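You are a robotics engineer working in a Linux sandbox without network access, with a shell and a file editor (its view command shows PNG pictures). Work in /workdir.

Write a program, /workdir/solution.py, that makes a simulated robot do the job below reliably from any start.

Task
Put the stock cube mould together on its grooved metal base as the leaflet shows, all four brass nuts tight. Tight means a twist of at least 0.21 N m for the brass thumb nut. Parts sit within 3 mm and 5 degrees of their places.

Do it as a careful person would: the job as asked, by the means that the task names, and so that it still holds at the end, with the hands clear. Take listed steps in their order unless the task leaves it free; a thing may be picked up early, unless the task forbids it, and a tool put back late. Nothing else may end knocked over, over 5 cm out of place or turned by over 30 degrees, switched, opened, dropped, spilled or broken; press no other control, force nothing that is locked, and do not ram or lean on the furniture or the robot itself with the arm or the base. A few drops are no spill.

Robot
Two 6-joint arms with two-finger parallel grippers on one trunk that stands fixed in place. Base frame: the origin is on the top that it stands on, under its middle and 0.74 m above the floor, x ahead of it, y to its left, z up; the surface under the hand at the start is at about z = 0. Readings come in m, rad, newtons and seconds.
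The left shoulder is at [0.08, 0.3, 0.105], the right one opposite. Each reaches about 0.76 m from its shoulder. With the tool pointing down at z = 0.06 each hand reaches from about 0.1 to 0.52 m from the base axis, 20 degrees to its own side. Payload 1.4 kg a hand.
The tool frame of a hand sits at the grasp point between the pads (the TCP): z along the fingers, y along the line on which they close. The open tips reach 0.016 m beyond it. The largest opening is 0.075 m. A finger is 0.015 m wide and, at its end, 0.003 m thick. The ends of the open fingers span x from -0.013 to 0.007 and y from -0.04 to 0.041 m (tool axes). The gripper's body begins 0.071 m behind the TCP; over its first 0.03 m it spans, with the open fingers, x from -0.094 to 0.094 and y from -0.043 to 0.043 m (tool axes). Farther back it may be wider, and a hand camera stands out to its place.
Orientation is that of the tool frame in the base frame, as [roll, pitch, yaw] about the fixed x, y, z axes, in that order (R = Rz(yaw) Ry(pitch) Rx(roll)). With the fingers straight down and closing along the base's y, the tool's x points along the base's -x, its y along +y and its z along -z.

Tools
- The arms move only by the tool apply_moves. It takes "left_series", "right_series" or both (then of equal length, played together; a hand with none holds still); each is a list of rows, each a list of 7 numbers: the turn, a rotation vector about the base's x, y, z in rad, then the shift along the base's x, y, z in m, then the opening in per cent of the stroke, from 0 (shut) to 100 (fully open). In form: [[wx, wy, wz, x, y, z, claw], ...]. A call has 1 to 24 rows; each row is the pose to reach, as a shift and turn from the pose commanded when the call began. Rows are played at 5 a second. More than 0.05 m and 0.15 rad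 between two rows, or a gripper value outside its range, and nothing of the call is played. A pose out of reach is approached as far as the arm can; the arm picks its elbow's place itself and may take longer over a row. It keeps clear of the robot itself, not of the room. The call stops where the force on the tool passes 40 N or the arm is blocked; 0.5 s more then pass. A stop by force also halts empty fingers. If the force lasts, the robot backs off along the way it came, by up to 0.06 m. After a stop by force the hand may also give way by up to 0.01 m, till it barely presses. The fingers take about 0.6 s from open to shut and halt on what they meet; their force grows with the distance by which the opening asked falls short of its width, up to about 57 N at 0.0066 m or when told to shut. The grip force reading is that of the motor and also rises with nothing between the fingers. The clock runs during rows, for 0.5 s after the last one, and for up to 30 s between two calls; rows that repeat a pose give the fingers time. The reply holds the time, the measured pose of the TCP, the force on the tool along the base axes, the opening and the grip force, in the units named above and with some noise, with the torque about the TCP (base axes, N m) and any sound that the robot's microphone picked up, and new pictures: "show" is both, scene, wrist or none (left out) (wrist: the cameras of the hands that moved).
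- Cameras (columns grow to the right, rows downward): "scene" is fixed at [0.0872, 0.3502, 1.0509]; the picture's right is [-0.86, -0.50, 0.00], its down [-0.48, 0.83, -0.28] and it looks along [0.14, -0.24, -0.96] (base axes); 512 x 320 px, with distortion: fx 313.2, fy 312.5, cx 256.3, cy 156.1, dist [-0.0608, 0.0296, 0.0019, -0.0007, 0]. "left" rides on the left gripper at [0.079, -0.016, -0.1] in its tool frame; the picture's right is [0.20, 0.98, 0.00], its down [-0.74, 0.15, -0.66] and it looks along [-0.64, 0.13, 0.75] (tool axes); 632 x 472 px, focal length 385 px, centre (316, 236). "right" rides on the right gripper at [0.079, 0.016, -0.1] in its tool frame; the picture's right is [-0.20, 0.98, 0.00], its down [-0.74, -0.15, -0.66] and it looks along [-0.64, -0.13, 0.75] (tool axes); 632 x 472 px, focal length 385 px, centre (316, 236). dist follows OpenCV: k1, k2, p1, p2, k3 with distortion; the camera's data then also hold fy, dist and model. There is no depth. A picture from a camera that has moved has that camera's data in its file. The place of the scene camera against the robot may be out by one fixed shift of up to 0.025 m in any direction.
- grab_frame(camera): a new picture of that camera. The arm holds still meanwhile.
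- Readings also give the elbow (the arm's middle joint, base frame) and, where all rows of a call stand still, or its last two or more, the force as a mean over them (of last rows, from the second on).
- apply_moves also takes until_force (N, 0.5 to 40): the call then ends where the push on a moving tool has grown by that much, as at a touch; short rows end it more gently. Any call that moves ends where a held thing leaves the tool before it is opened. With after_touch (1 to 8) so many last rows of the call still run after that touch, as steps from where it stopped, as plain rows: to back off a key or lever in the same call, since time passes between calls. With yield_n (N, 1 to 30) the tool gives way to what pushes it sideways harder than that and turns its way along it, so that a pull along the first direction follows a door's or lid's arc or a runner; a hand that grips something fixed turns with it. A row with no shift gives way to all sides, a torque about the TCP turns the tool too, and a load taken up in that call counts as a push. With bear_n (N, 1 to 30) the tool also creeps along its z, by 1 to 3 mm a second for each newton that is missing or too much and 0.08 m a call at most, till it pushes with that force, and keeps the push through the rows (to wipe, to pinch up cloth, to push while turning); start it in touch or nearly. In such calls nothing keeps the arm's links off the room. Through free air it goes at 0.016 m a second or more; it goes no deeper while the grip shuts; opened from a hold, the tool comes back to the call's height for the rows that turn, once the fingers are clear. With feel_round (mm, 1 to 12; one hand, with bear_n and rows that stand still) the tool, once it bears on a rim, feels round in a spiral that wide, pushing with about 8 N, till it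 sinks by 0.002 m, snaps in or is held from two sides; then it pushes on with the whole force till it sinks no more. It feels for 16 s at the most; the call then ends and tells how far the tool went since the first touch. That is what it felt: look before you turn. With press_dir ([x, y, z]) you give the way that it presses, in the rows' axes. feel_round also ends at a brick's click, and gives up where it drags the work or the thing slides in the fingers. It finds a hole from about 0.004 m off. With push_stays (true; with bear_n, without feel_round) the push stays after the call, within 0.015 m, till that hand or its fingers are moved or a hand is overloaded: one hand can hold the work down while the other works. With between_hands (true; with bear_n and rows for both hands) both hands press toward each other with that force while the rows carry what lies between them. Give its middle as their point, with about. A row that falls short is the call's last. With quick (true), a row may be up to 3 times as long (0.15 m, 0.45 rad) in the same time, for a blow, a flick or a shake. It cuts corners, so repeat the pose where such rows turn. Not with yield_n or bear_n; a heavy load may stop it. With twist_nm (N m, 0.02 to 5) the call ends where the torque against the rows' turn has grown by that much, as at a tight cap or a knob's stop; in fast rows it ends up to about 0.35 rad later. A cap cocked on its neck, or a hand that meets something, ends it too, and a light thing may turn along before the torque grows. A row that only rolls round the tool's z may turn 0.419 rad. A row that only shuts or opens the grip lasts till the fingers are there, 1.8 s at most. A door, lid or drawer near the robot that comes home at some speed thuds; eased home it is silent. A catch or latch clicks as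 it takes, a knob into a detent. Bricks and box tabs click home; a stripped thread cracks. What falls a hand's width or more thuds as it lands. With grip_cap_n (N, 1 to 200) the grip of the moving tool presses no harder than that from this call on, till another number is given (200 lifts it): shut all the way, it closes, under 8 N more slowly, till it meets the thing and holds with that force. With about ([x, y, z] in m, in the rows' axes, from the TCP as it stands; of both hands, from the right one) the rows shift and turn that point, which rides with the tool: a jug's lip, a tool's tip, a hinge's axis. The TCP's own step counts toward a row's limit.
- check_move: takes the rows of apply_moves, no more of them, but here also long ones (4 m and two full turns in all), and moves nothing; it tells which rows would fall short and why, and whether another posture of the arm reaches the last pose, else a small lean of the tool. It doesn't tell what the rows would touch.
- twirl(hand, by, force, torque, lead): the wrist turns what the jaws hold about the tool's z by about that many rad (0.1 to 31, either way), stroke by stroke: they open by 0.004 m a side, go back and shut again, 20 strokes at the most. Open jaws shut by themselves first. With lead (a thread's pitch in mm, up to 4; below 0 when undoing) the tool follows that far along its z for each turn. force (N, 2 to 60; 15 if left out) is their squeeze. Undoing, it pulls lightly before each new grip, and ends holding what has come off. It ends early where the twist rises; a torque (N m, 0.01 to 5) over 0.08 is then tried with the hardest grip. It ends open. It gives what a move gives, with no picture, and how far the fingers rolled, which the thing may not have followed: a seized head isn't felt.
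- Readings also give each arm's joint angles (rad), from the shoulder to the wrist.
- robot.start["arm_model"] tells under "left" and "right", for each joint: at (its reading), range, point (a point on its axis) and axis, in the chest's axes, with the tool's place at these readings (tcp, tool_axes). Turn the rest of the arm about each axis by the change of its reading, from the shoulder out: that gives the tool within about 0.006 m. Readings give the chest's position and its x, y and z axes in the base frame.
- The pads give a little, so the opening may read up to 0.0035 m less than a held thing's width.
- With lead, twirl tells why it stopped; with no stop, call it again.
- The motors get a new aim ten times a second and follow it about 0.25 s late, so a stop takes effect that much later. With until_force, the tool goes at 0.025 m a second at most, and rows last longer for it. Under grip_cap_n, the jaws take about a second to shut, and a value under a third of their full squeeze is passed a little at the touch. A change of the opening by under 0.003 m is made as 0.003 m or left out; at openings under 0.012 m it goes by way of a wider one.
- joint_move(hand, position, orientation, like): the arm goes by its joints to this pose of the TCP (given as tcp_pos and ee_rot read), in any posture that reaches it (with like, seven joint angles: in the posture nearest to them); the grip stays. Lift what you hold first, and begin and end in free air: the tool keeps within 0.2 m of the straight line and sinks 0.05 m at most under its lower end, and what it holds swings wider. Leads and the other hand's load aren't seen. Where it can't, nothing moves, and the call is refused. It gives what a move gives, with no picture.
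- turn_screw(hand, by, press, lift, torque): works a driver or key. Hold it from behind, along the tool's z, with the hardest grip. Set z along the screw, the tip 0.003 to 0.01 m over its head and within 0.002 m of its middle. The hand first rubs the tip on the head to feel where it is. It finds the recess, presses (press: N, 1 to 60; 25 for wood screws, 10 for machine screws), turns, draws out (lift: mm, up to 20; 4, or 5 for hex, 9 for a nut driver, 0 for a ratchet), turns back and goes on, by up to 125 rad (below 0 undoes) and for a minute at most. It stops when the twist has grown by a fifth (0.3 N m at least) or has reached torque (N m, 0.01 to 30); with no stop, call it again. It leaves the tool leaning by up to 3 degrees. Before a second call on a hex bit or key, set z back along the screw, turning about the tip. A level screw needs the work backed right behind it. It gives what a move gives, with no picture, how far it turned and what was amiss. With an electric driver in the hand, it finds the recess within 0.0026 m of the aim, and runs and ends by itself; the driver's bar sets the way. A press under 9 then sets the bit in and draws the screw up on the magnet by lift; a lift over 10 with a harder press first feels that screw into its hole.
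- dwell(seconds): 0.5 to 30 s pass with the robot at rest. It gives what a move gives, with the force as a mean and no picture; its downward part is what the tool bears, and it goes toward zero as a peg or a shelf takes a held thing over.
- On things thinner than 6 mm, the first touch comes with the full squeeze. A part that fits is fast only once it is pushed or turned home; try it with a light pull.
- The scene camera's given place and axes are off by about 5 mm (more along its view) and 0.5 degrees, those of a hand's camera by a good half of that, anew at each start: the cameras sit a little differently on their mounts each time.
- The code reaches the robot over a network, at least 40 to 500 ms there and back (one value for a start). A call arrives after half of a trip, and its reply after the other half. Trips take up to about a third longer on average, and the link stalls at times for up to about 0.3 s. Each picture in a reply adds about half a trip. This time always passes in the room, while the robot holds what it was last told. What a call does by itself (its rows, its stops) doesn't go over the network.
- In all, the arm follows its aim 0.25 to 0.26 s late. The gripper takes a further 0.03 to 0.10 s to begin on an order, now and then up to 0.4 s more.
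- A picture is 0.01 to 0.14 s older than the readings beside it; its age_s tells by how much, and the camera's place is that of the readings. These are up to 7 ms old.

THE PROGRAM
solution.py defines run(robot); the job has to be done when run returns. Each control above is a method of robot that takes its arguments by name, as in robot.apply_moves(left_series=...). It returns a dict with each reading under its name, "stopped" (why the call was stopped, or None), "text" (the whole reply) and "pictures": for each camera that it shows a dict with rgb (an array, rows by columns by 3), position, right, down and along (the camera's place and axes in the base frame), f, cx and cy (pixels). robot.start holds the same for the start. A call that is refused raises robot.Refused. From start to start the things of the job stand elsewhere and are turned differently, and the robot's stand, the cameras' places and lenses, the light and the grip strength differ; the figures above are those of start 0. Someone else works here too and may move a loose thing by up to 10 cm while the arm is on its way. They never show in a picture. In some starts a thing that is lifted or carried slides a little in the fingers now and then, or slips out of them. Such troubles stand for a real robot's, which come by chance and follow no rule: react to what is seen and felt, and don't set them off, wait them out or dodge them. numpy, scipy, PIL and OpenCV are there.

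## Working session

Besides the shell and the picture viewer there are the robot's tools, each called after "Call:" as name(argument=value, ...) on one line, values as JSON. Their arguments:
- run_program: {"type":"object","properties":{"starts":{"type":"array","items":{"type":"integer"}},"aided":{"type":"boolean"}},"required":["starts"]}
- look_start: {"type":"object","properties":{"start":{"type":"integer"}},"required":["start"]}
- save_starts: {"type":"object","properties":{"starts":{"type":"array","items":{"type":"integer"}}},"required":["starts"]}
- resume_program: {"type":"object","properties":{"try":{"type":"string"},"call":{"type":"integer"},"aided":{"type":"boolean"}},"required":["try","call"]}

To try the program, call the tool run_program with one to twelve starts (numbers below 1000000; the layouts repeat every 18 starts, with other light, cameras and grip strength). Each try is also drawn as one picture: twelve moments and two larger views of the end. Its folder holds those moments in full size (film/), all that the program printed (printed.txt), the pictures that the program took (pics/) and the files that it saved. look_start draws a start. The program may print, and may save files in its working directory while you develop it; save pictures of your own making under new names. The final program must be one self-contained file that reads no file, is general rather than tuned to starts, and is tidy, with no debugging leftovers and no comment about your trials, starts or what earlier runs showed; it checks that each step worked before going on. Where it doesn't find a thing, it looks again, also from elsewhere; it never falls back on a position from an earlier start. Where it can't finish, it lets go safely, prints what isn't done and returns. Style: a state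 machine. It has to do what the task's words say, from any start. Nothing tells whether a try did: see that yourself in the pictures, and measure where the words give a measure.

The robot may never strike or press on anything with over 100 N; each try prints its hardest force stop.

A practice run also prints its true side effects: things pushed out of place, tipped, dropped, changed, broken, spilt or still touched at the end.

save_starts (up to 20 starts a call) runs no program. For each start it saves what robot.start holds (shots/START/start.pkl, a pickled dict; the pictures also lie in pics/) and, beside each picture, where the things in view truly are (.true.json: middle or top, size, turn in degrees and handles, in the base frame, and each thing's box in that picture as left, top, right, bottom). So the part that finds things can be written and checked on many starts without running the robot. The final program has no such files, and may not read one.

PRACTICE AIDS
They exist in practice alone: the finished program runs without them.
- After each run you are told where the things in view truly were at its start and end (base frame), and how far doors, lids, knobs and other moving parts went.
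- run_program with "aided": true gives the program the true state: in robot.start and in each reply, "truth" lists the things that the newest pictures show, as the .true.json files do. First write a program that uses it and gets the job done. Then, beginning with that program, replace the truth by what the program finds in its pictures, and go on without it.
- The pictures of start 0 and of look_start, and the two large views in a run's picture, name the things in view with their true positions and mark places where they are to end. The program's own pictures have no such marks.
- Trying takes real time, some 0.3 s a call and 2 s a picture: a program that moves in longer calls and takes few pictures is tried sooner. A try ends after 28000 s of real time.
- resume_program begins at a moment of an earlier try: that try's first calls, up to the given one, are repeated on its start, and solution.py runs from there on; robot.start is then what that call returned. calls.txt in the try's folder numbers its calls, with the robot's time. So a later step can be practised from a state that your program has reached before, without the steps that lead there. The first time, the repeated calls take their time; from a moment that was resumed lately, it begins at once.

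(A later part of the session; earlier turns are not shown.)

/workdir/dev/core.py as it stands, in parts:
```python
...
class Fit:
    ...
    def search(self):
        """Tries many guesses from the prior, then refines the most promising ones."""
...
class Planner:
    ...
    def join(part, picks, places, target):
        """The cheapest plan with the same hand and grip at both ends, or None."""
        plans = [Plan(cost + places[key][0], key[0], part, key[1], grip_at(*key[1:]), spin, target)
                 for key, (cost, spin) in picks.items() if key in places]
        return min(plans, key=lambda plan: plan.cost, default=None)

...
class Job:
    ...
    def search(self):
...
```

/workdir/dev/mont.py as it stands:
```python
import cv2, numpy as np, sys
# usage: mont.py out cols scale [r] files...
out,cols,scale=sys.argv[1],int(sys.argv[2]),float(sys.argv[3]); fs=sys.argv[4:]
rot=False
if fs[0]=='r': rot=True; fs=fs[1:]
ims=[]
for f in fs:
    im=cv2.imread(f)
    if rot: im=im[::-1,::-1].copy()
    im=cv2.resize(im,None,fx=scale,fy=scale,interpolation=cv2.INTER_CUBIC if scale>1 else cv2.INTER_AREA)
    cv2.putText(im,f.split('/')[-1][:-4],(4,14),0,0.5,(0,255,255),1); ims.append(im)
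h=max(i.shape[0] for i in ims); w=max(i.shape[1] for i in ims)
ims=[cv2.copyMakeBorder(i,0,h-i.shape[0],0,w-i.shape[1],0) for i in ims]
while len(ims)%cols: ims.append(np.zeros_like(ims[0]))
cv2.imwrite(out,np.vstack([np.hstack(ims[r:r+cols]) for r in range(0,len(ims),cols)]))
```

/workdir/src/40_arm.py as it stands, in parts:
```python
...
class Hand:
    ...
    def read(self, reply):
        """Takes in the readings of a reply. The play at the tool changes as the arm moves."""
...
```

Call:
run_program(starts=[2,4,5,6,7,8,9,10,11,12], aided=true)

```text
start 2: the program ran to its end; ended at 1637 s after 954 calls; force stops 0; side effects: none; picture: runs/020_start2/film.png
truly, at the start (base frame, m): mould base middle [0.382, 0.056, 0.039], turned -89.0 degrees; long slat middle [0.234, 0.298, 0.025], turned -80.0 degrees; long slat middle [0.264, 0.304, 0.025], turned -80.0 degrees; long slat middle [0.293, 0.309, 0.025], turned -80.0 degrees; long slat middle [0.323, 0.314, 0.025], turned -80.0 degrees; cross slat middle [0.476, 0.392, 0.021], turned 5.0 degrees; cross slat middle [0.479, 0.361, 0.021], turned 5.0 degrees; cross slat middle [0.482, 0.329, 0.021], turned 5.0 degrees; cross slat middle [0.484, 0.297, 0.021], turned 5.0 degrees; cross slat middle [0.487, 0.266, 0.021], turned 5.0 degrees; cross slat middle [0.489, 0.234, 0.021], turned 5.0 degrees; mould lid middle [0.444, -0.179, 0.018], turned -92.0 degrees; clamp bar middle [0.346, -0.185, 0.006], turned -90.0 degrees; clamp bar middle [0.305, -0.371, 0.006], turned 3.0 degrees; brass thumb nut middle [0.235, -0.019, 0.008], turned -177.0 degrees; brass thumb nut middle [0.29, -0.096, 0.008], turned -164.0 degrees
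truly, at the end (base frame, m): mould base middle [0.382, 0.056, 0.039], turned -90.0 degrees; cross slat middle [0.382, 0.071, 0.034], turned 0.0 degrees; cross slat middle [0.383, 0.011, 0.034], turned 0.0 degrees; cross slat middle [0.383, -0.019, 0.034], turned 0.0 degrees; cross slat middle [0.382, 0.041, 0.034], turned 0.0 degrees; cross slat middle [0.381, 0.131, 0.034], turned 0.0 degrees; mould lid middle [0.381, 0.055, 0.058], turned -89.0 degrees; clamp bar middle [0.381, 0.115, 0.06], turned -180.0 degrees; clamp bar middle [0.383, -0.005, 0.06], turned 1.0 degrees; brass thumb nut middle [0.462, 0.116, 0.074], turned -123.0 degrees; brass thumb nut middle [0.463, -0.004, 0.074], turned 113.0 degrees; brass thumb nut middle [0.303, -0.005, 0.074], turned 168.0 degrees; brass thumb nut middle [0.302, 0.115, 0.074], turned 119.0 degrees; handle post middle [0.193, -0.64, 0.056], turned -90.0 degrees; thumb knob middle [0.133, -0.64, 0.023], turned -90.0 degrees; peg board middle [0.163, -0.64, 0.015], turned -90.0 degrees
The mould is together and its four nuts are tight.

start 4: the program ran to its end; ended at 1131 s after 453 calls; force stops 0; side effects: cm cross0 is still touched; picture: runs/020_start4/film.png
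truly, at the start (base frame, m): mould base middle [0.381, -0.075, 0.039], turned -96.0 degrees; long slat middle [0.21, 0.207, 0.025], turned -103.0 degrees; long slat middle [0.239, 0.2, 0.025], turned -103.0 degrees; long slat middle [0.268, 0.194, 0.025], turned -103.0 degrees; long slat middle [0.297, 0.187, 0.025], turned -103.0 degrees; cross slat middle [0.434, 0.276, 0.021], turned 4.0 degrees; cross slat middle [0.436, 0.244, 0.021], turned 4.0 degrees; cross slat middle [0.438, 0.213, 0.021], turned 4.0 degrees; cross slat middle [0.44, 0.181, 0.021], turned 4.0 degrees; cross slat middle [0.442, 0.149, 0.021], turned 4.0 degrees; cross slat middle [0.444, 0.117, 0.021], turned 4.0 degrees; mould lid middle [0.436, -0.331, 0.018], turned -75.0 degrees; clamp bar middle [0.237, -0.338, 0.006], turned -87.0 degrees; clamp bar middle [0.3, -0.368, 0.006], turned -85.0 degrees; brass thumb nut middle [0.168, -0.183, 0.008], turned 141.0 degrees; brass thumb nut middle [0.188, -0.097, 0.008], turned 27.0 degrees
truly, at the end (base frame, m): mould base middle [0.382, -0.075, 0.039], turned -96.0 degrees; long slat middle [0.337, -0.07, 0.03], turned -96.0 degrees; long slat middle [0.365, -0.072, 0.03], turned -96.0 degrees; long slat middle [0.427, -0.075, 0.034], turned -96.0 degrees; long slat middle [0.385, -0.057, 0.029], turned -95.0 degrees; cross slat middle [0.105, 0.517, 0.191], turned 78.0 degrees; cross slat middle [0.436, 0.244, 0.021], turned 4.0 degrees; cross slat middle [0.438, 0.213, 0.021], turned 4.0 degrees; cross slat middle [0.44, 0.181, 0.021], turned 4.0 degrees; cross slat middle [0.442, 0.149, 0.021], turned 4.0 degrees; cross slat middle [0.364, -0.141, 0.051], turned -7.0 degrees; mould lid middle [0.436, -0.331, 0.018], turned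 -75.0 degrees; clamp bar middle [0.237, -0.338, 0.006], turned -87.0 degrees; clamp bar middle [0.3, -0.368, 0.006], turned -85.0 degrees; brass thumb nut middle [0.168, -0.183, 0.008], turned 141.0 degrees; brass thumb nut middle [0.262, -0.511, 0.008], turned -2.0 degrees
place: the base isn't where it was
search: a base is still missing
search: a base is still missing
search: a base is still missing
search: a base is still missing
search: a base is still missing
search: a base is still missing
search: a base is still missing
search: a base is still missing
Not done

start 5: the program ran to its end; ended at 621 s after 344 calls; force stops 0; side effects: cm lid is still touched; picture: runs/020_start5/film.png
truly, at the start (base frame, m): mould base middle [0.326, 0.222, 0.039], turned -88.0 degrees; long slat middle [0.202, 0.47, 0.025], turned -66.0 degrees; long slat middle [0.229, 0.482, 0.025], turned -66.0 degrees; long slat middle [0.257, 0.494, 0.025], turned -66.0 degrees; long slat middle [0.284, 0.506, 0.025], turned -66.0 degrees; cross slat middle [0.445, 0.574, 0.021], turned 15.0 degrees; cross slat middle [0.453, 0.543, 0.021], turned 15.0 degrees; cross slat middle [0.461, 0.512, 0.021], turned 15.0 degrees; cross slat middle [0.47, 0.482, 0.021], turned 15.0 degrees; cross slat middle [0.478, 0.451, 0.021], turned 15.0 degrees; cross slat middle [0.487, 0.42, 0.021], turned 15.0 degrees; mould lid middle [0.456, -0.008, 0.018], turned -90.0 degrees; clamp bar middle [0.351, -0.047, 0.006], turned -89.0 degrees; clamp bar middle [0.208, -0.026, 0.006], turned 166.0 degrees; brass thumb nut middle [0.226, 0.044, 0.008], turned -119.0 degrees; brass thumb nut middle [0.107, 0.153, 0.008], turned -117.0 degrees
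truly, at the end (base frame, m): mould base middle [0.326, 0.222, 0.039], turned -88.0 degrees; long slat middle [0.311, 0.221, 0.03], turned 92.0 degrees; long slat middle [0.371, 0.224, 0.03], turned 92.0 degrees; long slat middle [0.341, 0.222, 0.03], turned 92.0 degrees; long slat middle [0.281, 0.22, 0.03], turned 92.0 degrees; cross slat middle [0.322, 0.297, 0.034], turned 3.0 degrees; cross slat middle [0.324, 0.267, 0.034], turned 3.0 degrees; cross slat middle [0.325, 0.236, 0.034], turned 3.0 degrees; cross slat middle [0.326, 0.206, 0.034], turned 3.0 degrees; cross slat middle [0.327, 0.177, 0.034], turned 2.0 degrees; cross slat middle [0.329, 0.147, 0.034], turned 3.0 degrees; mould lid middle [0.091, 0.509, 0.195], turned 76.0 degrees; clamp bar middle [0.351, -0.047, 0.006], turned -89.0 degrees; clamp bar middle [0.208, -0.026, 0.006], turned 166.0 degrees; brass thumb nut middle [0.226, 0.044, 0.008], turned -119.0 degrees; brass thumb nut middle [0.107, 0.153, 0.008], turned -117.0 degrees
place: the base isn't where it was
search: the left arm was stopped: row 12 (row 12: the arm would meet the robot's body; short by 0.004 m and 0.017 rad)
search: the left arm was stopped: row 2 (row 2: the arm would meet the robot's body; short by 0.014 m and 0.035 rad)
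search: the left arm was stopped: row 2 (row 2: the arm would meet the robot's body; short by 0.014 m and 0.035 rad)
search: the left arm was stopped: row 2 (row 2: the arm would meet the robot's body; short by 0.014 m and 0.035 rad)
search: the left arm was stopped: row 2 (row 2: the arm would meet the robot's body; short by 0.013 m and 0.035 rad)
search: the left arm was stopped: row 2 (row 2: the arm would meet the robot's body; short by 0.014 m and 0.035 rad)
search: the left arm was stopped: row 2 (row 2: the arm would meet the robot's body; short by 0.013 m and 0.035 rad)
search: the left arm was stopped: row 2 (row 2: the arm would meet the robot's body; short by 0.014 m and 0.035 rad)
Not done

start 6: the program ran to its end; ended at 1728 s after 993 calls; force stops 0; side effects: none; picture: runs/020_start6/film.png
truly, at the start (base frame, m): mould base middle [0.388, -0.183, 0.039], turned -89.0 degrees; long slat middle [0.138, -0.01, 0.025], turned -106.0 degrees; long slat middle [0.167, -0.018, 0.025], turned -106.0 degrees; long slat middle [0.196, -0.027, 0.025], turned -106.0 degrees; long slat middle [0.225, -0.035, 0.025], turned -106.0 degrees; cross slat middle [0.447, 0.17, 0.021], turned 5.0 degrees; cross slat middle [0.449, 0.139, 0.021], turned 5.0 degrees; cross slat middle [0.452, 0.107, 0.021], turned 5.0 degrees; cross slat middle [0.455, 0.075, 0.021], turned 5.0 degrees; cross slat middle [0.458, 0.044, 0.021], turned 5.0 degrees; cross slat middle [0.461, 0.012, 0.021], turned 5.0 degrees; mould lid middle [0.453, -0.435, 0.018], turned -90.0 degrees; clamp bar middle [0.338, -0.435, 0.006], turned -94.0 degrees; clamp bar middle [0.288, -0.452, 0.006], turned -92.0 degrees; brass thumb nut middle [0.232, -0.182, 0.008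], turned -122.0 degrees; brass thumb nut middle [0.226, -0.435, 0.008], turned -44.0 degrees
truly, at the end (base frame, m): mould base middle [0.387, -0.183, 0.039], turned -89.0 degrees; long slat middle [0.432, -0.183, 0.03], turned -89.0 degrees; long slat middle [0.402, -0.184, 0.03], turned -89.0 degrees; long slat middle [0.372, -0.184, 0.03], turned -89.0 degrees; long slat middle [0.342, -0.185, 0.03], turned -89.0 degrees; cross slat middle [0.386, -0.139, 0.034], turned 1.0 degrees; cross slat middle [0.386, -0.109, 0.034], turned 1.0 degrees; cross slat middle [0.386, -0.169, 0.034], turned 1.0 degrees; cross slat middle [0.387, -0.199, 0.034], turned 1.0 degrees; cross slat middle [0.387, -0.229, 0.034], turned 1.0 degrees; cross slat middle [0.388, -0.259, 0.034], turned 1.0 degrees; mould lid middle [0.387, -0.184, 0.058], turned -89.0 degrees; clamp bar middle [0.389, -0.243, 0.06], turned 1.0 degrees; clamp bar middle [0.386, -0.124, 0.06], turned 1.0 degrees; brass thumb nut middle [0.466, -0.122, 0.074], turned -77.0 degrees; brass thumb nut middle [0.308, -0.245, 0.074], turned -102.0 degrees
place: the cross slat doesn't go home
pick: the nut isn't where it was
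The mould is together and its four nuts are tight.

start 7: the program ran to its end; ended at 1544 s after 678 calls; force stops 0; side effects: cm cross4 is still touched; picture: runs/020_start7/film.png
truly, at the start (base frame, m): mould base middle [0.39, -0.193, 0.039], turned -97.0 degrees; long slat middle [0.16, 0.068, 0.025], turned -97.0 degrees; long slat middle [0.19, 0.065, 0.025], turned -97.0 degrees; long slat middle [0.22, 0.061, 0.025], turned -97.0 degrees; long slat middle [0.25, 0.058, 0.025], turned -97.0 degrees; cross slat middle [0.465, 0.166, 0.021], turned 17.0 degrees; cross slat middle [0.474, 0.136, 0.021], turned 17.0 degrees; cross slat middle [0.483, 0.105, 0.021], turned 17.0 degrees; cross slat middle [0.493, 0.075, 0.021], turned 17.0 degrees; cross slat middle [0.502, 0.045, 0.021], turned 17.0 degrees; mould lid middle [0.402, -0.46, 0.018], turned -81.0 degrees; clamp bar middle [0.154, -0.241, 0.006], turned -86.0 degrees; clamp bar middle [0.285, -0.441, 0.006], turned -90.0 degrees; brass thumb nut middle [0.224, -0.207, 0.008], turned 120.0 degrees; brass thumb nut middle [0.163, -0.44, 0.008], turned -103.0 degrees; brass thumb nut middle [0.118, -0.527, 0.008], turned 44.0 degrees
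truly, at the end (base frame, m): mould base middle [0.39, -0.193, 0.039], turned -97.0 degrees; long slat middle [0.407, -0.196, 0.03], turned -97.0 degrees; long slat middle [0.435, -0.199, 0.03], turned -97.0 degrees; long slat middle [0.388, -0.194, 0.027], turned -97.0 degrees; long slat middle [0.346, -0.188, 0.03], turned -97.0 degrees; cross slat middle [0.465, 0.166, 0.021], turned 17.0 degrees; cross slat middle [0.474, 0.135, 0.021], turned 17.0 degrees; cross slat middle [0.484, 0.105, 0.021], turned 17.0 degrees; cross slat middle [0.493, 0.075, 0.021], turned 17.0 degrees; cross slat middle [0.114, -0.516, 0.188], turned -77.0 degrees; cross slat middle [0.512, 0.014, 0.021], turned 17.0 degrees; mould lid middle [0.402, -0.46, 0.018], turned -81.0 degrees; clamp bar middle [0.154, -0.241, 0.006], turned -86.0 degrees; clamp bar middle [0.285, -0.441, 0.006], turned -90.0 degrees; brass thumb nut middle [0.163, -0.44, 0.008], turned -103.0 degrees; brass thumb nut middle [0.118, -0.527, 0.008], turned 44.0 degrees
place: the cross slat doesn't go home
place: the cross slat doesn't go home
place: the cross slat doesn't go home
place: the cross slat doesn't go home
place: the cross slat doesn't go home
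place: the cross slat doesn't go home
place: the cross slat doesn't go home
place: the cross slat doesn't go home
place: the cross slat doesn't go home
Not done

start 8: the program ran to its end; ended at 349 s after 287 calls; force stops 0; side effects: cm long0 is still touched; picture: runs/020_start8/film.png
truly, at the start (base frame, m): mould base middle [0.307, 0.084, 0.039], turned -87.0 degrees; long slat middle [0.155, 0.33, 0.025], turned -78.0 degrees; long slat middle [0.185, 0.336, 0.025], turned -78.0 degrees; long slat middle [0.214, 0.342, 0.025], turned -78.0 degrees; long slat middle [0.243, 0.348, 0.025], turned -78.0 degrees; cross slat middle [0.4, 0.402, 0.021], turned 11.0 degrees; cross slat middle [0.406, 0.371, 0.021], turned 11.0 degrees; cross slat middle [0.412, 0.34, 0.021], turned 11.0 degrees; cross slat middle [0.418, 0.309, 0.021], turned 11.0 degrees; cross slat middle [0.424, 0.277, 0.021], turned 11.0 degrees; cross slat middle [0.43, 0.246, 0.021], turned 11.0 degrees; mould lid middle [0.403, -0.185, 0.018], turned -90.0 degrees; clamp bar middle [0.303, -0.174, 0.006], turned -90.0 degrees; clamp bar middle [0.168, -0.162, 0.006], turned -9.0 degrees; brass thumb nut middle [0.239, -0.076, 0.008], turned -1.0 degrees; brass thumb nut middle [0.129, -0.245, 0.008], turned -67.0 degrees
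truly, at the end (base frame, m): mould base middle [0.307, 0.084, 0.039], turned -87.0 degrees; long slat middle [0.156, 0.331, 0.064], turned -78.0 degrees; long slat middle [0.292, 0.084, 0.03], turned 92.0 degrees; long slat middle [0.324, 0.085, 0.03], turned 93.0 degrees; long slat middle [0.352, 0.087, 0.03], turned 92.0 degrees; cross slat middle [0.4, 0.402, 0.021], turned 11.0 degrees; cross slat middle [0.406, 0.371, 0.021], turned 11.0 degrees; cross slat middle [0.412, 0.34, 0.021], turned 11.0 degrees; cross slat middle [0.418, 0.309, 0.021], turned 11.0 degrees; cross slat middle [0.424, 0.277, 0.021], turned 11.0 degrees; cross slat middle [0.43, 0.246, 0.021], turned 11.0 degrees; mould lid middle [0.403, -0.185, 0.018], turned -90.0 degrees; clamp bar middle [0.303, -0.174, 0.006], turned -90.0 degrees; clamp bar middle [0.168, -0.162, 0.006], turned -9.0 degrees; brass thumb nut middle [0.239, -0.076, 0.008], turned -1.0 degrees; brass thumb nut middle [0.129, -0.245, 0.008], turned -67.0 degrees
place: the left arm can't reach [0.1 0.4 0.1]
recover: the left arm can't reach [0.1 0.4 0.1]
recover: the left arm can't reach [0.1 0.4 0.1]
recover: the left arm can't reach [0.1 0.4 0.1]
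recover: the left arm can't reach [0.1 0.4 0.1]
recover: the left arm can't reach [0.1 0.4 0.1]
recover: the left arm can't reach [0.1 0.4 0.1]
recover: the left arm can't reach [0.1 0.4 0.1]
recover: the left arm can't reach [0.1 0.4 0.1]
give_up: the left arm can't reach [0.1 0.4 0.1]

start 9: the program ran to its end; ended at 2023 s after 1053 calls; force stops 0; side effects: none; picture: runs/020_start9/film.png
truly, at the start (base frame, m): mould base middle [0.253, 0.079, 0.039], turned 178.0 degrees; long slat middle [0.299, 0.403, 0.025], turned -107.0 degrees; long slat middle [0.328, 0.395, 0.025], turned -107.0 degrees; long slat middle [0.357, 0.386, 0.025], turned -107.0 degrees; long slat middle [0.385, 0.377, 0.025], turned -107.0 degrees; cross slat middle [0.518, 0.441, 0.021], turned 10.0 degrees; cross slat middle [0.523, 0.41, 0.021], turned 10.0 degrees; cross slat middle [0.528, 0.378, 0.021], turned 10.0 degrees; cross slat middle [0.534, 0.347, 0.021], turned 10.0 degrees; cross slat middle [0.539, 0.315, 0.021], turned 10.0 degrees; cross slat middle [0.544, 0.284, 0.021], turned 10.0 degrees; mould lid middle [0.451, -0.141, 0.018], turned -89.0 degrees; clamp bar middle [0.34, -0.134, 0.006], turned -87.0 degrees; clamp bar middle [0.223, -0.345, 0.006], turned 8.0 degrees; brass thumb nut middle [0.42, 0.009, 0.008], turned -2.0 degrees; brass thumb nut middle [0.234, -0.088, 0.008], turned 134.0 degrees
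truly, at the end (base frame, m): mould base middle [0.253, 0.079, 0.039], turned 178.0 degrees; cross slat middle [0.237, 0.079, 0.034], turned -92.0 degrees; cross slat middle [0.297, 0.077, 0.034], turned -92.0 degrees; cross slat middle [0.327, 0.077, 0.034], turned -92.0 degrees; cross slat middle [0.267, 0.078, 0.034], turned -92.0 degrees; cross slat middle [0.177, 0.081, 0.034], turned -91.0 degrees; mould lid middle [0.25, 0.078, 0.058], turned 179.0 degrees; clamp bar middle [0.193, 0.081, 0.06], turned -92.0 degrees; clamp bar middle [0.313, 0.078, 0.06], turned -92.0 degrees; brass thumb nut middle [0.315, 0.157, 0.074], turned -63.0 degrees; brass thumb nut middle [0.19, 0.0, 0.074], turned -162.0 degrees; brass thumb nut middle [0.195, 0.16, 0.074], turned -33.0 degrees; handle post middle [0.193, -0.59, 0.056], turned -90.0 degrees; thumb knob middle [0.133, -0.59, 0.023], turned -90.0 degrees; peg board middle [0.163, -0.59, 0.015], turned -90.0 degrees; sesame oil cruet middle [0.123, -0.672, 0.044], turned -90.0 degrees
The mould is together and its four nuts are tight.

start 10: the simulator could not run this start; take another

start 11: the program ran to its end; ended at 1887 s after 1108 calls; force stops 0; side effects: none; picture: runs/020_start11/film.png
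truly, at the start (base frame, m): mould base middle [0.386, 0.122, 0.039], turned -89.0 degrees; long slat middle [0.205, 0.352, 0.025], turned -74.0 degrees; long slat middle [0.234, 0.36, 0.025], turned -74.0 degrees; long slat middle [0.263, 0.368, 0.025], turned -74.0 degrees; long slat middle [0.291, 0.376, 0.025], turned -74.0 degrees; cross slat middle [0.439, 0.445, 0.021], turned 20.0 degrees; cross slat middle [0.45, 0.415, 0.021], turned 20.0 degrees; cross slat middle [0.461, 0.385, 0.021], turned 20.0 degrees; cross slat middle [0.472, 0.356, 0.021], turned 20.0 degrees; cross slat middle [0.483, 0.326, 0.021], turned 20.0 degrees; cross slat middle [0.494, 0.296, 0.021], turned 20.0 degrees; mould lid middle [0.448, -0.116, 0.018], turned -92.0 degrees; clamp bar middle [0.334, -0.145, 0.006], turned -93.0 degrees; clamp bar middle [0.246, -0.168, 0.006], turned -79.0 degrees; brass thumb nut middle [0.161, 0.18, 0.008], turned 160.0 degrees; brass thumb nut middle [0.233, 0.215, 0.008], turned -111.0 degrees
truly, at the end (base frame, m): mould base middle [0.387, 0.122, 0.039], turned -88.0 degrees; cross slat middle [0.388, 0.077, 0.034], turned 2.0 degrees; cross slat middle [0.387, 0.107, 0.034], turned 2.0 degrees; cross slat middle [0.386, 0.137, 0.034], turned 2.0 degrees; cross slat middle [0.385, 0.167, 0.034], turned 2.0 degrees; mould lid middle [0.385, 0.121, 0.058], turned -88.0 degrees; clamp bar middle [0.385, 0.182, 0.06], turned 2.0 degrees; clamp bar middle [0.388, 0.061, 0.06], turned 2.0 degrees; brass thumb nut middle [0.465, 0.184, 0.074], turned -92.0 degrees; brass thumb nut middle [0.309, 0.06, 0.074], turned -50.0 degrees; brass thumb nut middle [0.468, 0.064, 0.074], turned -20.0 degrees; brass thumb nut middle [0.305, 0.179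, 0.074], turned 162.0 degrees; handle post middle [0.193, -0.59, 0.056], turned -90.0 degrees; thumb knob middle [0.133, -0.59, 0.023], turned -90.0 degrees; peg board middle [0.163, -0.59, 0.015], turned -90.0 degrees; sesame oil cruet middle [0.123, -0.672, 0.044], turned -90.0 degrees
place: the left arm was stopped: stopped in row 6 (left hand): the held thing left the tool; the commanded pose is now the measured one
dropped bar
tighten: the nut doesn't show on its stud
tighten: the left arm was stopped: row 1 (row 1: joint 4 at its end (1 is at the shoulder); short by 0.009 m and 0.035 rad)
The mould is together and its four nuts are tight.

start 12: the program ran to its end; ended at 2009 s after 1075 calls; force stops 0; side effects: none; picture: runs/020_start12/film.png
truly, at the start (base frame, m): mould base middle [0.388, -0.01, 0.039], turned 88.0 degrees; long slat middle [0.19, 0.301, 0.025], turned -120.0 degrees; long slat middle [0.216, 0.286, 0.025], turned -120.0 degrees; long slat middle [0.242, 0.271, 0.025], turned -120.0 degrees; long slat middle [0.268, 0.256, 0.025], turned -120.0 degrees; cross slat middle [0.443, 0.343, 0.021], turned -1.0 degrees; cross slat middle [0.442, 0.312, 0.021], turned -1.0 degrees; cross slat middle [0.442, 0.28, 0.021], turned -1.0 degrees; cross slat middle [0.441, 0.248, 0.021], turned -1.0 degrees; cross slat middle [0.44, 0.216, 0.021], turned -1.0 degrees; cross slat middle [0.439, 0.184, 0.021], turned -1.0 degrees; mould lid middle [0.453, -0.235, 0.018], turned -90.0 degrees; clamp bar middle [0.319, -0.23, 0.006], turned -63.0 degrees; clamp bar middle [0.309, -0.385, 0.006], turned 13.0 degrees; brass thumb nut middle [0.225, -0.098, 0.008], turned -10.0 degrees; brass thumb nut middle [0.087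, -0.129, 0.008], turned -176.0 degrees
truly, at the end (base frame, m): mould base middle [0.388, -0.01, 0.039], turned 88.0 degrees; mould lid middle [0.388, -0.012, 0.059], turned -92.0 degrees; clamp bar middle [0.39, 0.049, 0.06], turned -2.0 degrees; clamp bar middle [0.385, -0.07, 0.06], turned -2.0 degrees; brass thumb nut middle [0.305, -0.067, 0.074], turned 126.0 degrees; brass thumb nut middle [0.47, 0.047, 0.075], turned 148.0 degrees; brass thumb nut middle [0.465, -0.073, 0.075], turned 82.0 degrees; handle post middle [0.193, -0.69, 0.056], turned -90.0 degrees; thumb knob middle [0.133, -0.69, 0.023], turned -90.0 degrees; peg board middle [0.163, -0.69, 0.015], turned -90.0 degrees; sesame oil cruet middle [0.123, -0.772, 0.044], turned -90.0 degrees; pepper shaker middle [0.196, -0.772, 0.038], turned -90.0 degrees; slat holder middle [0.228, 0.279, 0.008], turned -120.0 degrees; salt shaker middle [0.123, -0.845, 0.038], turned -90.0 degrees; rice vinegar cruet middle [0.196, -0.845, 0.044], turned -90.0 degrees; cruet stand middle [0.318, -0.81, 0.063], turned -90.0 degrees
The mould is together and its four nuts are tight.
```

```bash
cd /workdir; for r in 2 12; do echo == $r; grep -A400 "STATE tighten" runs/020_start$r/dbg.txt | grep "STROKES\|PROVE\|after T\|nut \[\|stopped\|STATE fin" | sed 's/TRUTH \[[^]]*\] inbase \[[^]]*\]//; s/tilt 0 .*//; s/; the commanded.*//; s/  */ /g' | cut -c1-150 | awk '!seen[$0]++' | tail -44; done
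```

```text
== 2
[893] nut [ 60. -79.9 65.8] yaw 3.0 
[895] trace [ -0.8 0.3 -0.2 11.4 -7.6 -57.5] F [-0.1 -0.4 0.9] T [ 50. -10. 20.] stopped in row 23 (left hand): the torque grew by the amount asked
[896] PROVE 1 30 5 F [ 2.5 -0.6 3.2] T [-50. -10. 140.]
[897] after T [-40. -80. 170.] yaw -120.0 
[898] PROVE 2 60 18 F [ 2. -2.5 4.1] T [-10. 80. 320.]
[899] PROVE 3 90 43 F [ 2.5 -1.5 3.7] T [ 70. 180. 310.]
[900] after T [ 60. 200. 260.] yaw -122.0 
[902] STROKES left tilt 0.0 span 3.2 1.6s
[904] nut [-59.9 80.1 66.3] 
[907] nut [-60.1 80. 66.3] 
[909] trace [ -0.1 -0.6 0.8 -7.8 10.3 -2159.1] F [ 2.9 -3.6 2.7] T [ 220. 220. -120.] stopped in row 3 (left hand): the torque grew by the amount aske
[910] PROVE 1 30 0 F [-0.4 -0.5 0.4] T [120. -50. 140.]
[911] after T [ -40. -120. 130.] 
[912] PROVE 2 60 3 F [ 0.9 -0.3 0.8] T [190. 140. 370.]
[913] PROVE 3 90 16 F [-1.4 0.6 -0.2] T [160. 30. 510.]
[914] after T [190. 220. 460.] 
[916] STROKES left tilt 0.0 span 3.2 0.9s
[918] nut [59.9 80.1 66.6] 
[921] nut [60. 79.9 66.7] 
[927] nut [60. 79.9 66.5] 
[929] trace [ -2.2 -1. 0.8 -5.9 5.9 -1153.3] F [ 0.9 -1.1 0. ] T [-100. -170. -80.] stopped in row 12 (left hand): the torque grew by the amount asked
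[930] PROVE 1 30 5 F [1.3 0.7 0.2] T [-80. 10. 100.]
[931] after T [-90. -10. 70.] 
[932] PROVE 2 60 8 F [ 0.5 -0.3 -0.6] T [ 80. 0. 240.]
[933] PROVE 3 90 16 F [-0.3 -1. -0.6] T [270. 30. 340.]
[934] after T [280. 30. 320.] 
[935] PROVE 4 120 41 F [-2.2 -1.2 -1.3] T [250. 90. 560.]
[936] PROVE 5 150 67 F [-0.5 0. 0. ] T [340. 80. 410.]
[937] PROVE 6 180 95 F [-0.7 -0.7 0.3] T [350. 120. 480.]
[938] after T [350. 50. 450.] 
[939] PROVE 7 250 154 F [-2.3 1. -0.3] T [ 0. -20. 570.]
[940] PROVE 8 320 221 F [-1. -0.2 -0.1] T [280. 60. 550.]
[941] PROVE 9 390 287 F [-1.4 -0.1 0.9] T [300. 30. 570.]
[942] after T [210. 80. 540.] 
[943] PROVE 10 460 374 F [-0.3 -0.1 0. ] T [340. 60. 520.]
[944] PROVE 11 530 453 F [-0.8 0.6 0.5] T [320. 100. 340.]
[945] PROVE 12 600 537 F [-0.2 0. -0.3] T [290. 70. 300.]
[946] after T [310. 100. 260.] 
[947] PROVE 13 670 617 F [-2. 2.3 -0.5] T [ 0. -20. 180.]
[948] PROVE 14 740 677 F [-0.1 1. 0. ] T [180. 60. 240.]
[949] PROVE 15 810 731 F [0. 1.4 0.6] T [160. 10. 450.]
[950] after T [220. 20. 470.] 
[951] PROVE 16 880 777 F [-1.3 1. 0.4] T [ 80. 30. 580.]
[953] STATE finish 3561s
== 12
[993] PROVE 3 90 39 F [-0.2 0.6 -1.8] T [-210. 40. 290.]
[994] after T [-200. 30. 230.] yaw 148.0 
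[996] STROKES right tilt 0.0 span 3.2 1.6s
[1001] nut [-60.1 79.9 66.9] yaw 144.0 
[1004] nut [-59.9 79.9 66.8] yaw 144.0 
[1006] nut [-59.9 79.9 66.9] yaw 144.0 
[1012] nut [-59.9 79.9 66.5] yaw 21.0 
[1014] nut [-59.9 79.9 66.5] yaw 21.0 
[1020] nut [-59.9 79.9 66.1] yaw -104.0 
[1026] nut [-59.9 79.9 65.7] yaw 132.0 
[1028] trace [ -0.8 -0.2 -0.3 -5.8 -1.6 -2125.3] F [1.3 0.1 1.9] T [ 340. -190. -50.] stopped in row 3 (right hand): the torque grew by the amount ask
[1029] PROVE 1 30 2 F [ 1.3 -1. -1.2] T [160. 10. 90.]
[1030] after T [120. -10. 90.] yaw 128.0 
[1031] PROVE 2 60 11 F [ 0.5 -0.5 -0.2] T [-190. 160. 200.]
[1032] PROVE 3 90 29 F [ 0.3 -0.2 -1. ] T [-330. 220. 230.]
[1033] after T [-310. 170. 190.] yaw 126.0 
[1035] STROKES right tilt 0.3 span 2.5 0.7s
[1038] nut [-60. -79.9 66.9] 
[1041] nut [-60. -79.9 66.8] 
[1047] nut [-60. -80. 66.6] 
[1049] trace [ -0.4 4.6 0.3 0.5 -3.5 -1410. ] F [ 1.5 -0.4 0.2] T [ 160. 310. -100.] stopped in row 10 (right hand): the torque grew by the amount ask
[1050] PROVE 1 30 4 F [-1. -0.5 0.4] T [ 90. 140. 90.]
[1051] after T [100. 140. 60.] 
[1052] PROVE 2 60 10 F [0.6 0.1 0.2] T [-60. 20. 200.]
[1053] PROVE 3 90 33 F [ 0.5 1.2 -1. ] T [-160. -130. 270.]
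[1054] after T [-150. -160. 250.] 
[1055] PROVE 4 120 65 F [-0.1 0.6 0.3] T [-160. -140. 310.]
[1056] PROVE 5 150 91 F [ 0. 1.1 -1.1] T [-190. -120. 310.]
[1057] PROVE 6 180 120 F [0.4 0. 0.6] T [-160. -190. 330.]
[1058] after T [-170. -180. 250.] 
[1059] PROVE 7 250 193 F [-0.2 0.5 0.3] T [-90. -50. 300.]
[1060] PROVE 8 320 261 F [2. 1. 0.3] T [-120. -80. 290.]
[1061] PROVE 9 390 332 F [2.8 1.8 2.5] T [-130. -50. 350.]
[1062] after T [-170. -70. 270.] 
[1063] PROVE 10 460 402 F [-0.4 -0.6 -0.3] T [-70. -20. 340.]
[1064] PROVE 11 530 470 F [-0.3 -0.8 0.2] T [-60. -20. 340.]
[1065] PROVE 12 600 541 F [-0.8 -0.5 -0.7] T [-70. 0. 370.]
[1066] after T [-120. 10. 310.] 
[1067] PROVE 13 670 612 F [-0.8 -1.1 1. ] T [-100. -20. 370.]
[1068] PROVE 14 740 678 F [-3.3 -1.7 -1.9] T [-210. -10. 350.]
[1069] PROVE 15 810 748 F [-3.4 -1.3 -0.4] T [-230. 20. 360.]
[1070] after T [-270. 10. 310.] 
[1071] PROVE 16 880 817 F [-0.2 -0.9 0.6] T [-240. 60. 370.]
[1073] STATE finish 4285s
```

```bash
cd /workdir && cat > dev/tw.py <<'E'
import sys,re,numpy as np
for r in sys.argv[1:]:
    L=open(f'/workdir/runs/{r}/dbg.txt').read().split('\n'); on=False; out=[]; ly=None
    tz=lambda t:float(re.search(r' T \[(.*?)\]',t).group(1).split()[2])
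    for i,l in enumerate(L):
        if 'STATE' in l: on='tighten' in l
        if not on: continue
        if 'STROKES' in l: out.append('\n'+' '.join(l.split()[:1]+l.split()[2:5]))
        if 'open 0 ->' in l:
            t=L[i+1]
            if 'trace' in t: out.append(f"g{float(l.split()[5]):.0f}:"+('S'+re.search(r'row (\d+)',t).group(1) if 'torque grew' in t else f'{tz(t):.0f}'))
        if 'PROVE' in l: out.append(f"{l.split()[4]}:{tz(l):.0f}")
        if 'SETBACK' in l: out.append('SETBACK')
        m=re.search(r'yaw (\S+)',l)
        if m and m.group(1)!=ly: ly=m.group(1); out.append(f'<{ly[:-2]}>')
    print(r,' '.join(out))
E
python3 dev/tw.py 020_start2 020_start6 020_start9 020_start11 020_start12
```

```text
020_start2 
[834] right tilt 0.5 <-79> g53:20 <155> g53:20 <28> g53:10 <-98> g53:180 <137> g53:S7 3:100 <114> 11:270 32:290 <113> 
[874] left tilt 0.2 <130> g53:90 <3> g53:S23 5:140 <-120> 18:320 43:310 <-122> 
[902] left tilt 0.0 g53:S3 0:140 3:370 16:510 
[916] left tilt 0.0 g52:50 g53:S12 5:100 8:240 16:340 41:560 67:410 95:480 154:570 221:550 287:570 374:520 453:340 537:300 617:180 677:240 731:450 777:580
020_start6 
[888] right tilt 0.0 g51:30 g51:110 g51:430 g51:S3 4:70 20:120 51:130 
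[927] right tilt 0.2 <-91> g51:70 <143> g51:40 <17> g51:S19 5:150 <-76> 8:240 30:390 <-77> 
[954] right tilt 0.0 <-127> g51:90 <111> g51:130 <-9> g51:S19 4:120 <-100> 23:170 38:360 <-102> 
[980] right tilt 0.1 g51:S3 1:30
020_start9 
[921] left tilt 0.0 <-18> g60:90 <-141> g60:20 <96> g60:90 <-29> g60:S7 3:40 <-62> 22:160 47:170 <-63> 
[954] left tilt 0.0 g60:130 g60:S16 4:90 6:260 10:470 
[974] left tilt 0.0 <81> g60:100 <-41> g60:140 <-160> g60:310 <82> g60:S3 4:190 <84> 11:320 34:320 <82> 
[1006] left tilt 0.0 g60:50 g60:0 g60:S21 4:80 10:220 23:260 44:430 72:450 102:390 162:520 222:560 290:630 370:570 455:440 538:330 632:50 692:130 744:310 797:430
020_start11 
[946] left tilt 0.0 <-154> g52:30 <84> g52:130 <-35> g53:S5 4:130 <-48> 18:210 42:210 <-50> 
[973] left tilt 0.0 <49> g52:60 <-74> g52:90 <163> g52:150 <40> SETBACK 
[997] left tilt 0.0 g52:300 <-81> g51:S3 3:110 <-90> 11:190 31:280 <-92> 
[1020] left tilt 0.2 <-35> g52:10 SETBACK 
[1034] left tilt 0.2 <-152> g52:170 <86> g52:S20 3:100 <-18> 6:220 30:360 <-20> 
[1054] left tilt 0.0 <-166> g52:60 <73> g52:40 <-51> g52:100 <-174> g52:S6 2:30 <171> 5:220 19:410 40:370 66:420 93:410 <168> 153:460 213:550 287:480 <163> 373:320 458:270 540:80 <162> 614:90 669:300 711:450 767:580
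020_start12 
[949] left tilt 0.0 g57:50 g57:S19 5:100 12:150 37:190 
[970] left tilt 0.3 <91> g58:90 <-35> g57:170 <-168> g57:S10 3:100 <150> 16:230 39:290 <148> 
[996] right tilt 0.0 <144> g57:0 <21> g57:40 <-104> g57:200 <132> g57:S3 2:90 <128> 11:200 29:230 <126> 
[1035] right tilt 0.3 g57:40 g57:S10 4:90 10:200 33:270 65:310 91:310 120:330 193:300 261:290 332:350 402:340 470:340 541:370 612:370 678:350 748:360 817:370
```

```bash
cd /workdir && cat > dev/lg.sh <<'E'
#!/bin/bash
# lg.sh run from to [pattern]
awk -v a=$2 -v b=$3 '{n=substr($1,2)+0} n>=a&&n<=b' /workdir/runs/$1/dbg.txt | grep -v LAST | grep "${4:-.}" | sed 's/TRUTH \[[^]]*\]//; s/  */ /g; s/array//g; s/\[ /[/g' | cut -c1-${W:-170}
E
chmod +x dev/lg.sh; grep -n "PLAN\|SETBACK" runs/020_start4/dbg.txt | head -9 | cut -c1-150;  grep -n "PLAN\|SETBACK" runs/020_start7/dbg.txt | head -7 | cut -c1-150; dev/lg.sh 020_start4 112 200 "PLAN\|trace\|rel\|SETB\|INSPECT\|FAIL\| go "
```

```text
98:[29] PLAN (0.64, 'right', 'long slat#11', 'tilt', 0.5, array([-7.7,  0. , 34. ]), 'seat', array([  0., -45.,  12.])) 0.4s
133:[57] PLAN (0.63, 'left', 'long slat#10', 'tilt', 0.4, array([-6.2,  0. , 34.7]), 'seat', array([  0., -15.,  12.])) 0.6s
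170:[90] PLAN (0.55, 'left', 'long slat#12', 'tilt', 0.3, array([-4.7,  0. , 35.3]), 'seat', array([ 0., 15., 12.])) 0.3s
200:[112] PLAN (0.49, 'left', 'long slat#13', 'tilt', 0.2, array([-3.2,  0. , 35.7]), 'seat', array([ 0., 45., 12.])) 0.2s
230:[133] PLAN (2.29, 'right', 'cross slat#14', 'tilt', 0.6, array([-11. ,   0. ,  32.2]), 'seat', array([-75.,   0.,  20.])) 0.4s
272:[169] PLAN (1.68, 'left', 'cross slat#19', 'tilt', 0.5, array([-9.7,  0. , 33. ]), 'seat', array([-45.,   0.,  20.])) 0.3s
321:[214] SETBACK the base isn't where it was
358:[241] SETBACK a base is still missing
399:[268] SETBACK a base is still missing
75:[29] PLAN (0.33, 'right', 'long slat#12', 'tilt', 0.1, array([-1.6,  0. , 35.9]), 'seat', array([  0., -45.,  12.])) 1.9s
107:[55] PLAN (0.3, 'right', 'long slat#13', 'tilt', 0.0, array([ 0.,  0., 36.]), 'seat', array([  0., -15.,  12.])) 0.3s
138:[78] PLAN (0.3, 'right', 'long slat#11', 'tilt', 0.0, array([ 0.,  0., 36.]), 'seat', array([ 0., 15., 12.])) 0.4s
170:[101] PLAN (0.32, 'right', 'long slat#10', 'tilt', 0.1, array([-1.6,  0. , 35.9]), 'seat', array([ 0., 45., 12.])) 0.2s
203:[126] PLAN (1.55, 'right', 'cross slat#14', 'tilt', 0.4, array([-8.2,  0. , 33.7]), 'seat', array([-75.,   0.,  20.])) 0.8s
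300:[216] SETBACK the cross slat doesn't go home
386:[283] SETBACK the cross slat doesn't go home
[112] INSPECT long slat#12 True [-0.2 0. 0.1 2.5 -2.5 -0.8] inbase [-0.4 -15.1 30. ] yaw -96.0 tilt 0 [0.012, 0.048]
[112] PLAN (0.49, 'left', 'long slat#13', 'tilt', 0.2, ([-3.2, 0. , 35.7]), 'seat', ([0., 45., 12.])) 0.2s
[115] go [0.4 -0.2 -0.3 -4.7 -7.6 0.5] F [-0.4 1.8 1.6]
[117] go [0.1 0.4 0.3 2.6 2.6 0.7] F [0.8 0.5 2.2]
[120] go [1.7 0.6 0.1 -4. -0.7 1.6] F [0.3 -0.7 -0.8]
[123] rel [-0.7 -1.6 43.6 3.9 8.1 -0.6] inbase [-0.2 -46.3 73. ] yaw -96.0 tilt 0 [0.055, 0.091]
[124] go [1.1 0.4 0.7 -1.2 -7.4 -0.7] F [0.9 -1. 0.2]
[125] rel [3.9 -2.1 15.4 -9.6 -43.2 -0.4] inbase [2.9 -47. 45. ] yaw -96.0 tilt 3 [0.023, 0.067]
[127] rel [2.8 -0.7 15.4 -8.6 -43.2 1.5] inbase [1.7 -45.1 45. ] yaw -96.0 tilt 3 [0.023, 0.067]
[128] trace [0.3 -0.7 -0.1 1.9 -0.5 2.5] F [0.7 -0.8 3.8] T [30. 30. -70.] inbase [-0.4 -44.3 30. ] yaw -96.0 tilt 0 [0.012, 0.048] 
[129] rel [-0.6 -0.1 0.5 0.3 -0.7 -2.7] inbase [-0.4 -44.3 30. ] yaw -96.0 tilt 0 [0.012, 0.048]
[132] go [1. -0.9 0.1 2. 0.6 -0.2] F [-1. 2.1 -0.8]
[133] INSPECT long slat#13 True [-0.1 0.1 0.2 -0.7 -1.3 -3.9] inbase [-0.4 -44.3 30. ] yaw -96.0 tilt 0 [0.012, 0.048]
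[133] PLAN (2.29, 'right', 'cross slat#14', 'tilt', 0.6, ([-11. , 0. , 32.2]), 'seat', ([-75., 0., 20.])) 0.4s
[139] go [0.1 3.5 -5.3 -2.3 0.2 2.5] F [1.9 3.1 1. ]
[145] go [1.6 0.9 4.5 10.6 -9.4 -1.4] F [2.9 5.4 0.3]
[151] go [0.1 -0.1 5.2 -8.6 8.1 3.6] F [-2.1 -3.2 -2. ]
[154] rel [0.4 1. 71.4 10.8 -8. 2.1] inbase [73.3 0.7 105. ] yaw -5.0 tilt 1 [0.091, 0.12]
[155] go [1.4 1.1 -0.3 6.5 0. 6. ] F [0. 0.7 0.5]
[156] rel [-0.4 -1.9 33.3 -6.4 -1.7 -5. ] inbase [76.4 -0. 68. ] yaw -6.0 tilt 0 [0.053, 0.082]
[158] rel [-0.4 -0.7 31.8 -8.4 -0.7 -2.8] inbase [74.4 -0.2 66. ] yaw -6.0 tilt 1 [0.052, 0.08]
[159] go [-0.2 -2.2 -0.9 -7.7 4.2 -3.5] F [-1.1 1. 1.5]
[160] rel [0.4 3.3 19. 10.6 -2. 6.3] inbase [71.4 -0.5 53. ] yaw -5.0 tilt 1 [0.039, 0.068]
[162] rel [0.3 -0.2 17.3 -0.8 -3.9 0.9] inbase [74.4 -0.2 52. ] yaw -5.0 tilt 0 [0.038, 0.066]
[163] trace [-1.7 -0.4 -9.5 -5.5 16.3 1.3] F [-4.4 -1.2 8.2] T [-70. -300. -40.] inbase [74.1 2.8 45. ] yaw -6.0 tilt 1 [0.03, 0.06] 
[164] trace [-0.4 -0.5 -0.2 -1.4 1.3 -1.2] F [1.1 0.8 3.7] T [-10. 110. 0.] inbase [74.3 0.8 34. ] yaw -5.0 tilt 0 [0.02, 0.049] 
[165] rel [1.2 0.2 -0.3 2.4 0.3 2.4] inbase [74.4 -0.2 34. ] yaw -5.0 tilt 0 [0.02, 0.049]
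[168] go [0.6 -0.6 -2.8 -2.2 5.6 0.7] F [0.3 -0.7 -1.5]
[169] INSPECT cross slat#14 True [0. 0.2 -0.1 1.2 0.6 -1.7] inbase [74.4 -0.2 34. ] yaw -5.0 tilt 0 [0.02, 0.048]
[169] PLAN (1.68, 'left', 'cross slat#19', 'tilt', 0.5, ([-9.7, 0. , 33. ]), 'seat', ([-45., 0., 20.])) 0.3s
[173] go [-1.2 1.2 1.6 -2.3 2.7 3.4] F [0. 0.4 1.3]
[175] go [0.6 0.9 -0.7 3. -1.8 -3.5] F [-1.1 -0.4 1.8]
[180] go [-0.3 -0. 1.7 2.4 4.7 -4.8] F [0. -0.1 -1.5]
[183] rel [1.4 -0. 63.8 -26.5 -18.6 -6.8] inbase [44.4 -1.4 98. ] yaw -6.0 tilt 2 [0.083, 0.114]
[184] go [-1.2 -0.3 2.3 2.3 0.5 0. ] F [0.4 -1.6 1.6]
[185] rel [1.3 -0. 30.7 -3.9 2. 0.5] inbase [44.4 -1.4 65. ] yaw -5.0 tilt 0 [0.051, 0.079]
[187] rel [0.4 0.2 33.8 -4.2 1.7 2.7] inbase [44.4 -1.4 68. ] yaw -5.0 tilt 0 [0.054, 0.082]
[188] go [-3.7 4.4 -10.4 27.3 25. -4. ] F [4.5 -6.5 3.3]
[189] rel [4.6 -4.7 27.9 -24.4 -29. 3.9] inbase [48.9 3.1 63. ] yaw -5.0 tilt 2 [0.047, 0.078]
[193] rel [3.5 -4.7 27.5 -24.2 -21.4 2.6] inbase [49.1 1.1 62. ] yaw -5.0 tilt 2 [0.047, 0.078]
[197] rel [3.4 -4.6 27.3 -16.9 -11.7 2.7] inbase [49.1 1.1 62. ] yaw -5.0 tilt 1 [0.047, 0.077]
```

```bash
cd /workdir && dev/lg.sh 020_start4 189 214 "trace\|rel\|SETB\|obs\| go " | cut -c1-140; echo; dev/lg.sh 020_start7 126 182 "trace\|rel\|SETB\|FAIL\| go "| cut -c1-140
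```

```text
[189] obs l OK b856:0.85 c80:0.88 0.5s F [1.7 -2.9 2.1] op 4.0
[189] rel [4.6 -4.7 27.9 -24.4 -29. 3.9] inbase [48.9 3.1 63. ] yaw -5.0 tilt 2 [0.047, 0.078]
[193] obs l OK b863:0.82 c77:0.90 0.5s F [-0.1 0.5 5.2] op 4.0
[193] rel [3.5 -4.7 27.5 -24.2 -21.4 2.6] inbase [49.1 1.1 62. ] yaw -5.0 tilt 2 [0.047, 0.078]
[197] obs l OK b863:0.83 c78:0.88 0.5s F [-0.8 0.1 10. ] op 4.0
[197] rel [3.4 -4.6 27.3 -16.9 -11.7 2.7] inbase [49.1 1.1 62. ] yaw -5.0 tilt 1 [0.047, 0.077]
[201] trace [-4.5 2.7 -20.7 11.3 26.3 4.9] F [-2.5 1.3 24.8] T [-10. 270. 30.] inbase [48.7 5.1 62. ] yaw -6.0 tilt 1 [0.048, 0.076] 
[202] trace [-5.6 1.4 -21.1 6.8 41.4 -4.6] F [-2.3 -0.3 21.2] T [0. 300. 10.] inbase [48.8 4.1 62. ] yaw -5.0 tilt 1 [0.047, 0.077] 
[203] obs l OK b844:0.59 c72:0.51 | b842:0.85 c75:0.88 0.8s F [-2.3 0.7 20.9] op 4.0
[203] rel [6. -4.5 27.5 -16. -28.7 -2.2] inbase [48.8 4.1 62. ] yaw -5.0 tilt 1 [0.047, 0.076]
[204] go [-5.2 4.2 4.7 6.6 17.4 -0.7] F [-2.8 2.3 13.4]
[205] obs l OK b844:0.84 c75:0.88 0.5s F [-3.7 3. 12.6] op 4.0
[205] rel [5.9 -4.3 27.5 -5.4 -16.5 1.2] inbase [48.8 4.1 62. ] yaw -5.0 tilt 0 [0.048, 0.076]
[209] obs l OK b926:0.71 c77:0.87 | b927:0.72 c78:0.88 0.8s F [-1.5 -0.4 3.3] op 4.0
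[209] rel [-11.9 1.2 16.8 11.3 65.5 -4.2] inbase [43.8 -14.5 52. ] yaw -6.0 tilt 4 [0.034, 0.07]
[213] obs l FAIL b970:0.48 c82:0.88 | b973:0.53 c82:0.89 | b970:0.48 c83:0.90 | b980:0.46 c82:0.88 | b965:0.53 c82:0.88 3.5s F [-2.6 -2.8 -1
[213] rel [-9.5 3.1 29. 15.2 29.2 2.2] inbase [42.7 -13.6 63. ] yaw -5.0 tilt 2 [0.046, 0.079]
[214] obs l OK c82:0.89 0.5s F [-1.6 -4.1 -2.2] op 4.2
[214] rel [-10.8 1.8 27.5 17.8 34. 2.4] inbase [42.7 -13.6 63. ] yaw -5.0 tilt 2 [0.046, 0.079]
[214] SETBACK the base isn't where it was

[129] go [3.6 -7.5 -0. 0.3 -2.7 5.2] F [3.3 2.2 1.1]
[131] go [2.1 -5. 2.4 1.2 -5. 7. ] F [6. 5.1 0.1]
[140] go [0.2 -0.2 -4.6 -40.7 56.5 0.7] F [-4.1 -1.7 -0.9]
[143] rel [-1.8 1.4 64.3 1. 4. -0.4] inbase [73.7 -1. 98. ] yaw -6.0 tilt 0 [0.084, 0.112]
[144] go [-0. -0.9 0.1 -1.7 -0.4 1.8] F [-0.4 0.2 1.6]
[145] rel [-0.1 1.4 32.9 1.5 1.6 -1.5] inbase [74.5 0.1 67. ] yaw -7.0 tilt 0 [0.053, 0.081]
[148] rel [-0. 1. 32. 0.2 3.4 2.9] inbase [74.5 0.1 66. ] yaw -6.0 tilt 0 [0.052, 0.08]
[149] go [-1.1 -0.7 0.7 -0.8 2.6 -3. ] F [-0.8 0.3 0.6]
[150] rel [1.1 1.1 17.2 2.8 -2. 4.6] inbase [74.4 1.1 51. ] yaw -6.0 tilt 1 [0.037, 0.066]
[153] rel [-0.3 0.7 16.2 4.5 -1.6 4.9] inbase [74.7 -0.9 50. ] yaw -6.0 tilt 1 [0.036, 0.064]
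[157] rel [-0.2 0.7 16.2 4.3 -1.5 5.1] inbase [74.7 -0.9 50. ] yaw -6.0 tilt 1 [0.036, 0.065]
[161] trace [-1.5 0.5 -8.6 1.2 11.3 2.7] F [-0.6 1. 6.3] T [-40. 140. 30.] inbase [75.3 2.2 43. ] yaw -7.0 tilt 1 [0.028, 0.058] 
[162] trace [0.5 0.7 -3.4 3.2 0. 1.5] F [-1.3 -0.4 5.3] T [-20. 110. 10.] inbase [76.7 -0.7 38. ] yaw -7.0 tilt 0 [0.024, 0.052] 
[163] rel [0.5 -0.8 3.9 0. 2.9 -0.8] inbase [76.7 -0.7 38. ] yaw -7.0 tilt 0 [0.024, 0.052]
[164] go [-1. -1. -2.1 -0.3 11.6 -1. ] F [0.5 -0.1 -1.1]
[165] rel [0.5 1.1 34.1 0.1 -9.6 1.7] inbase [74.5 0.1 69. ] yaw -6.0 tilt 1 [0.054, 0.083]
[167] rel [2.6 0.2 31.9 -0.5 -22.9 6. ] inbase [74.7 -0.9 68. ] yaw -7.0 tilt 0 [0.054, 0.082]
[171] rel [-1.4 -0.6 32.6 0.5 2.1 -4.8] inbase [76.1 -4.8 69. ] yaw -7.0 tilt 1 [0.054, 0.084]
[173] go [0.5 0.3 -1.6 -0.9 2.6 -1.9] F [0.3 -0.2 0.4]
[174] rel [-0.2 -0.2 19.8 2.8 -1.9 1.6] inbase [74.9 -2.9 56. ] yaw -7.0 tilt 1 [0.042, 0.071]
[176] rel [0.5 -0.1 19.3 3.4 -3.3 1.3] inbase [74.9 -2.9 56. ] yaw -7.0 tilt 1 [0.041, 0.071]
[177] trace [-2.3 0.4 -10.1 -2.4 16.1 0.8] F [-0.4 -0.2 10.7] T [-20. -60. -40.] inbase [74.5 0.1 47. ] yaw -7.0 tilt 0 [0.033, 0.062] 
[178] trace [-4.4 0.6 -8.2 3.9 24.1 1.7] F [-3.2 -0.3 7.4] T [-50. -200. 20.] inbase [75.3 2.2 46. ] yaw -7.0 tilt 1 [0.031, 0.06] 
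[179] rel [4.1 -0.6 9.2 -3. -29. -1.5] inbase [75.3 2.2 46. ] yaw -7.0 tilt 1 [0.031, 0.06]
[180] go [-1. 0.7 1.6 2.4 -5.7 2.4] F [0. 0.7 -2.3]
[181] rel [0.5 -0.3 30.5 -1.4 8. -2. ] inbase [74.8 -1.9 67. ] yaw -7.0 tilt 1 [0.052, 0.082]
```

```bash
cd /workdir && python3 dev/mont.py /tmp/a.png 2 0.8 runs/020_start4/ov/0187.jpg runs/020_start4/ov/0189.jpg $(ls runs/020_start7/ov/01[3-9]*.jpg | sed -n '6p;8p')
```

```text
(no output)
```

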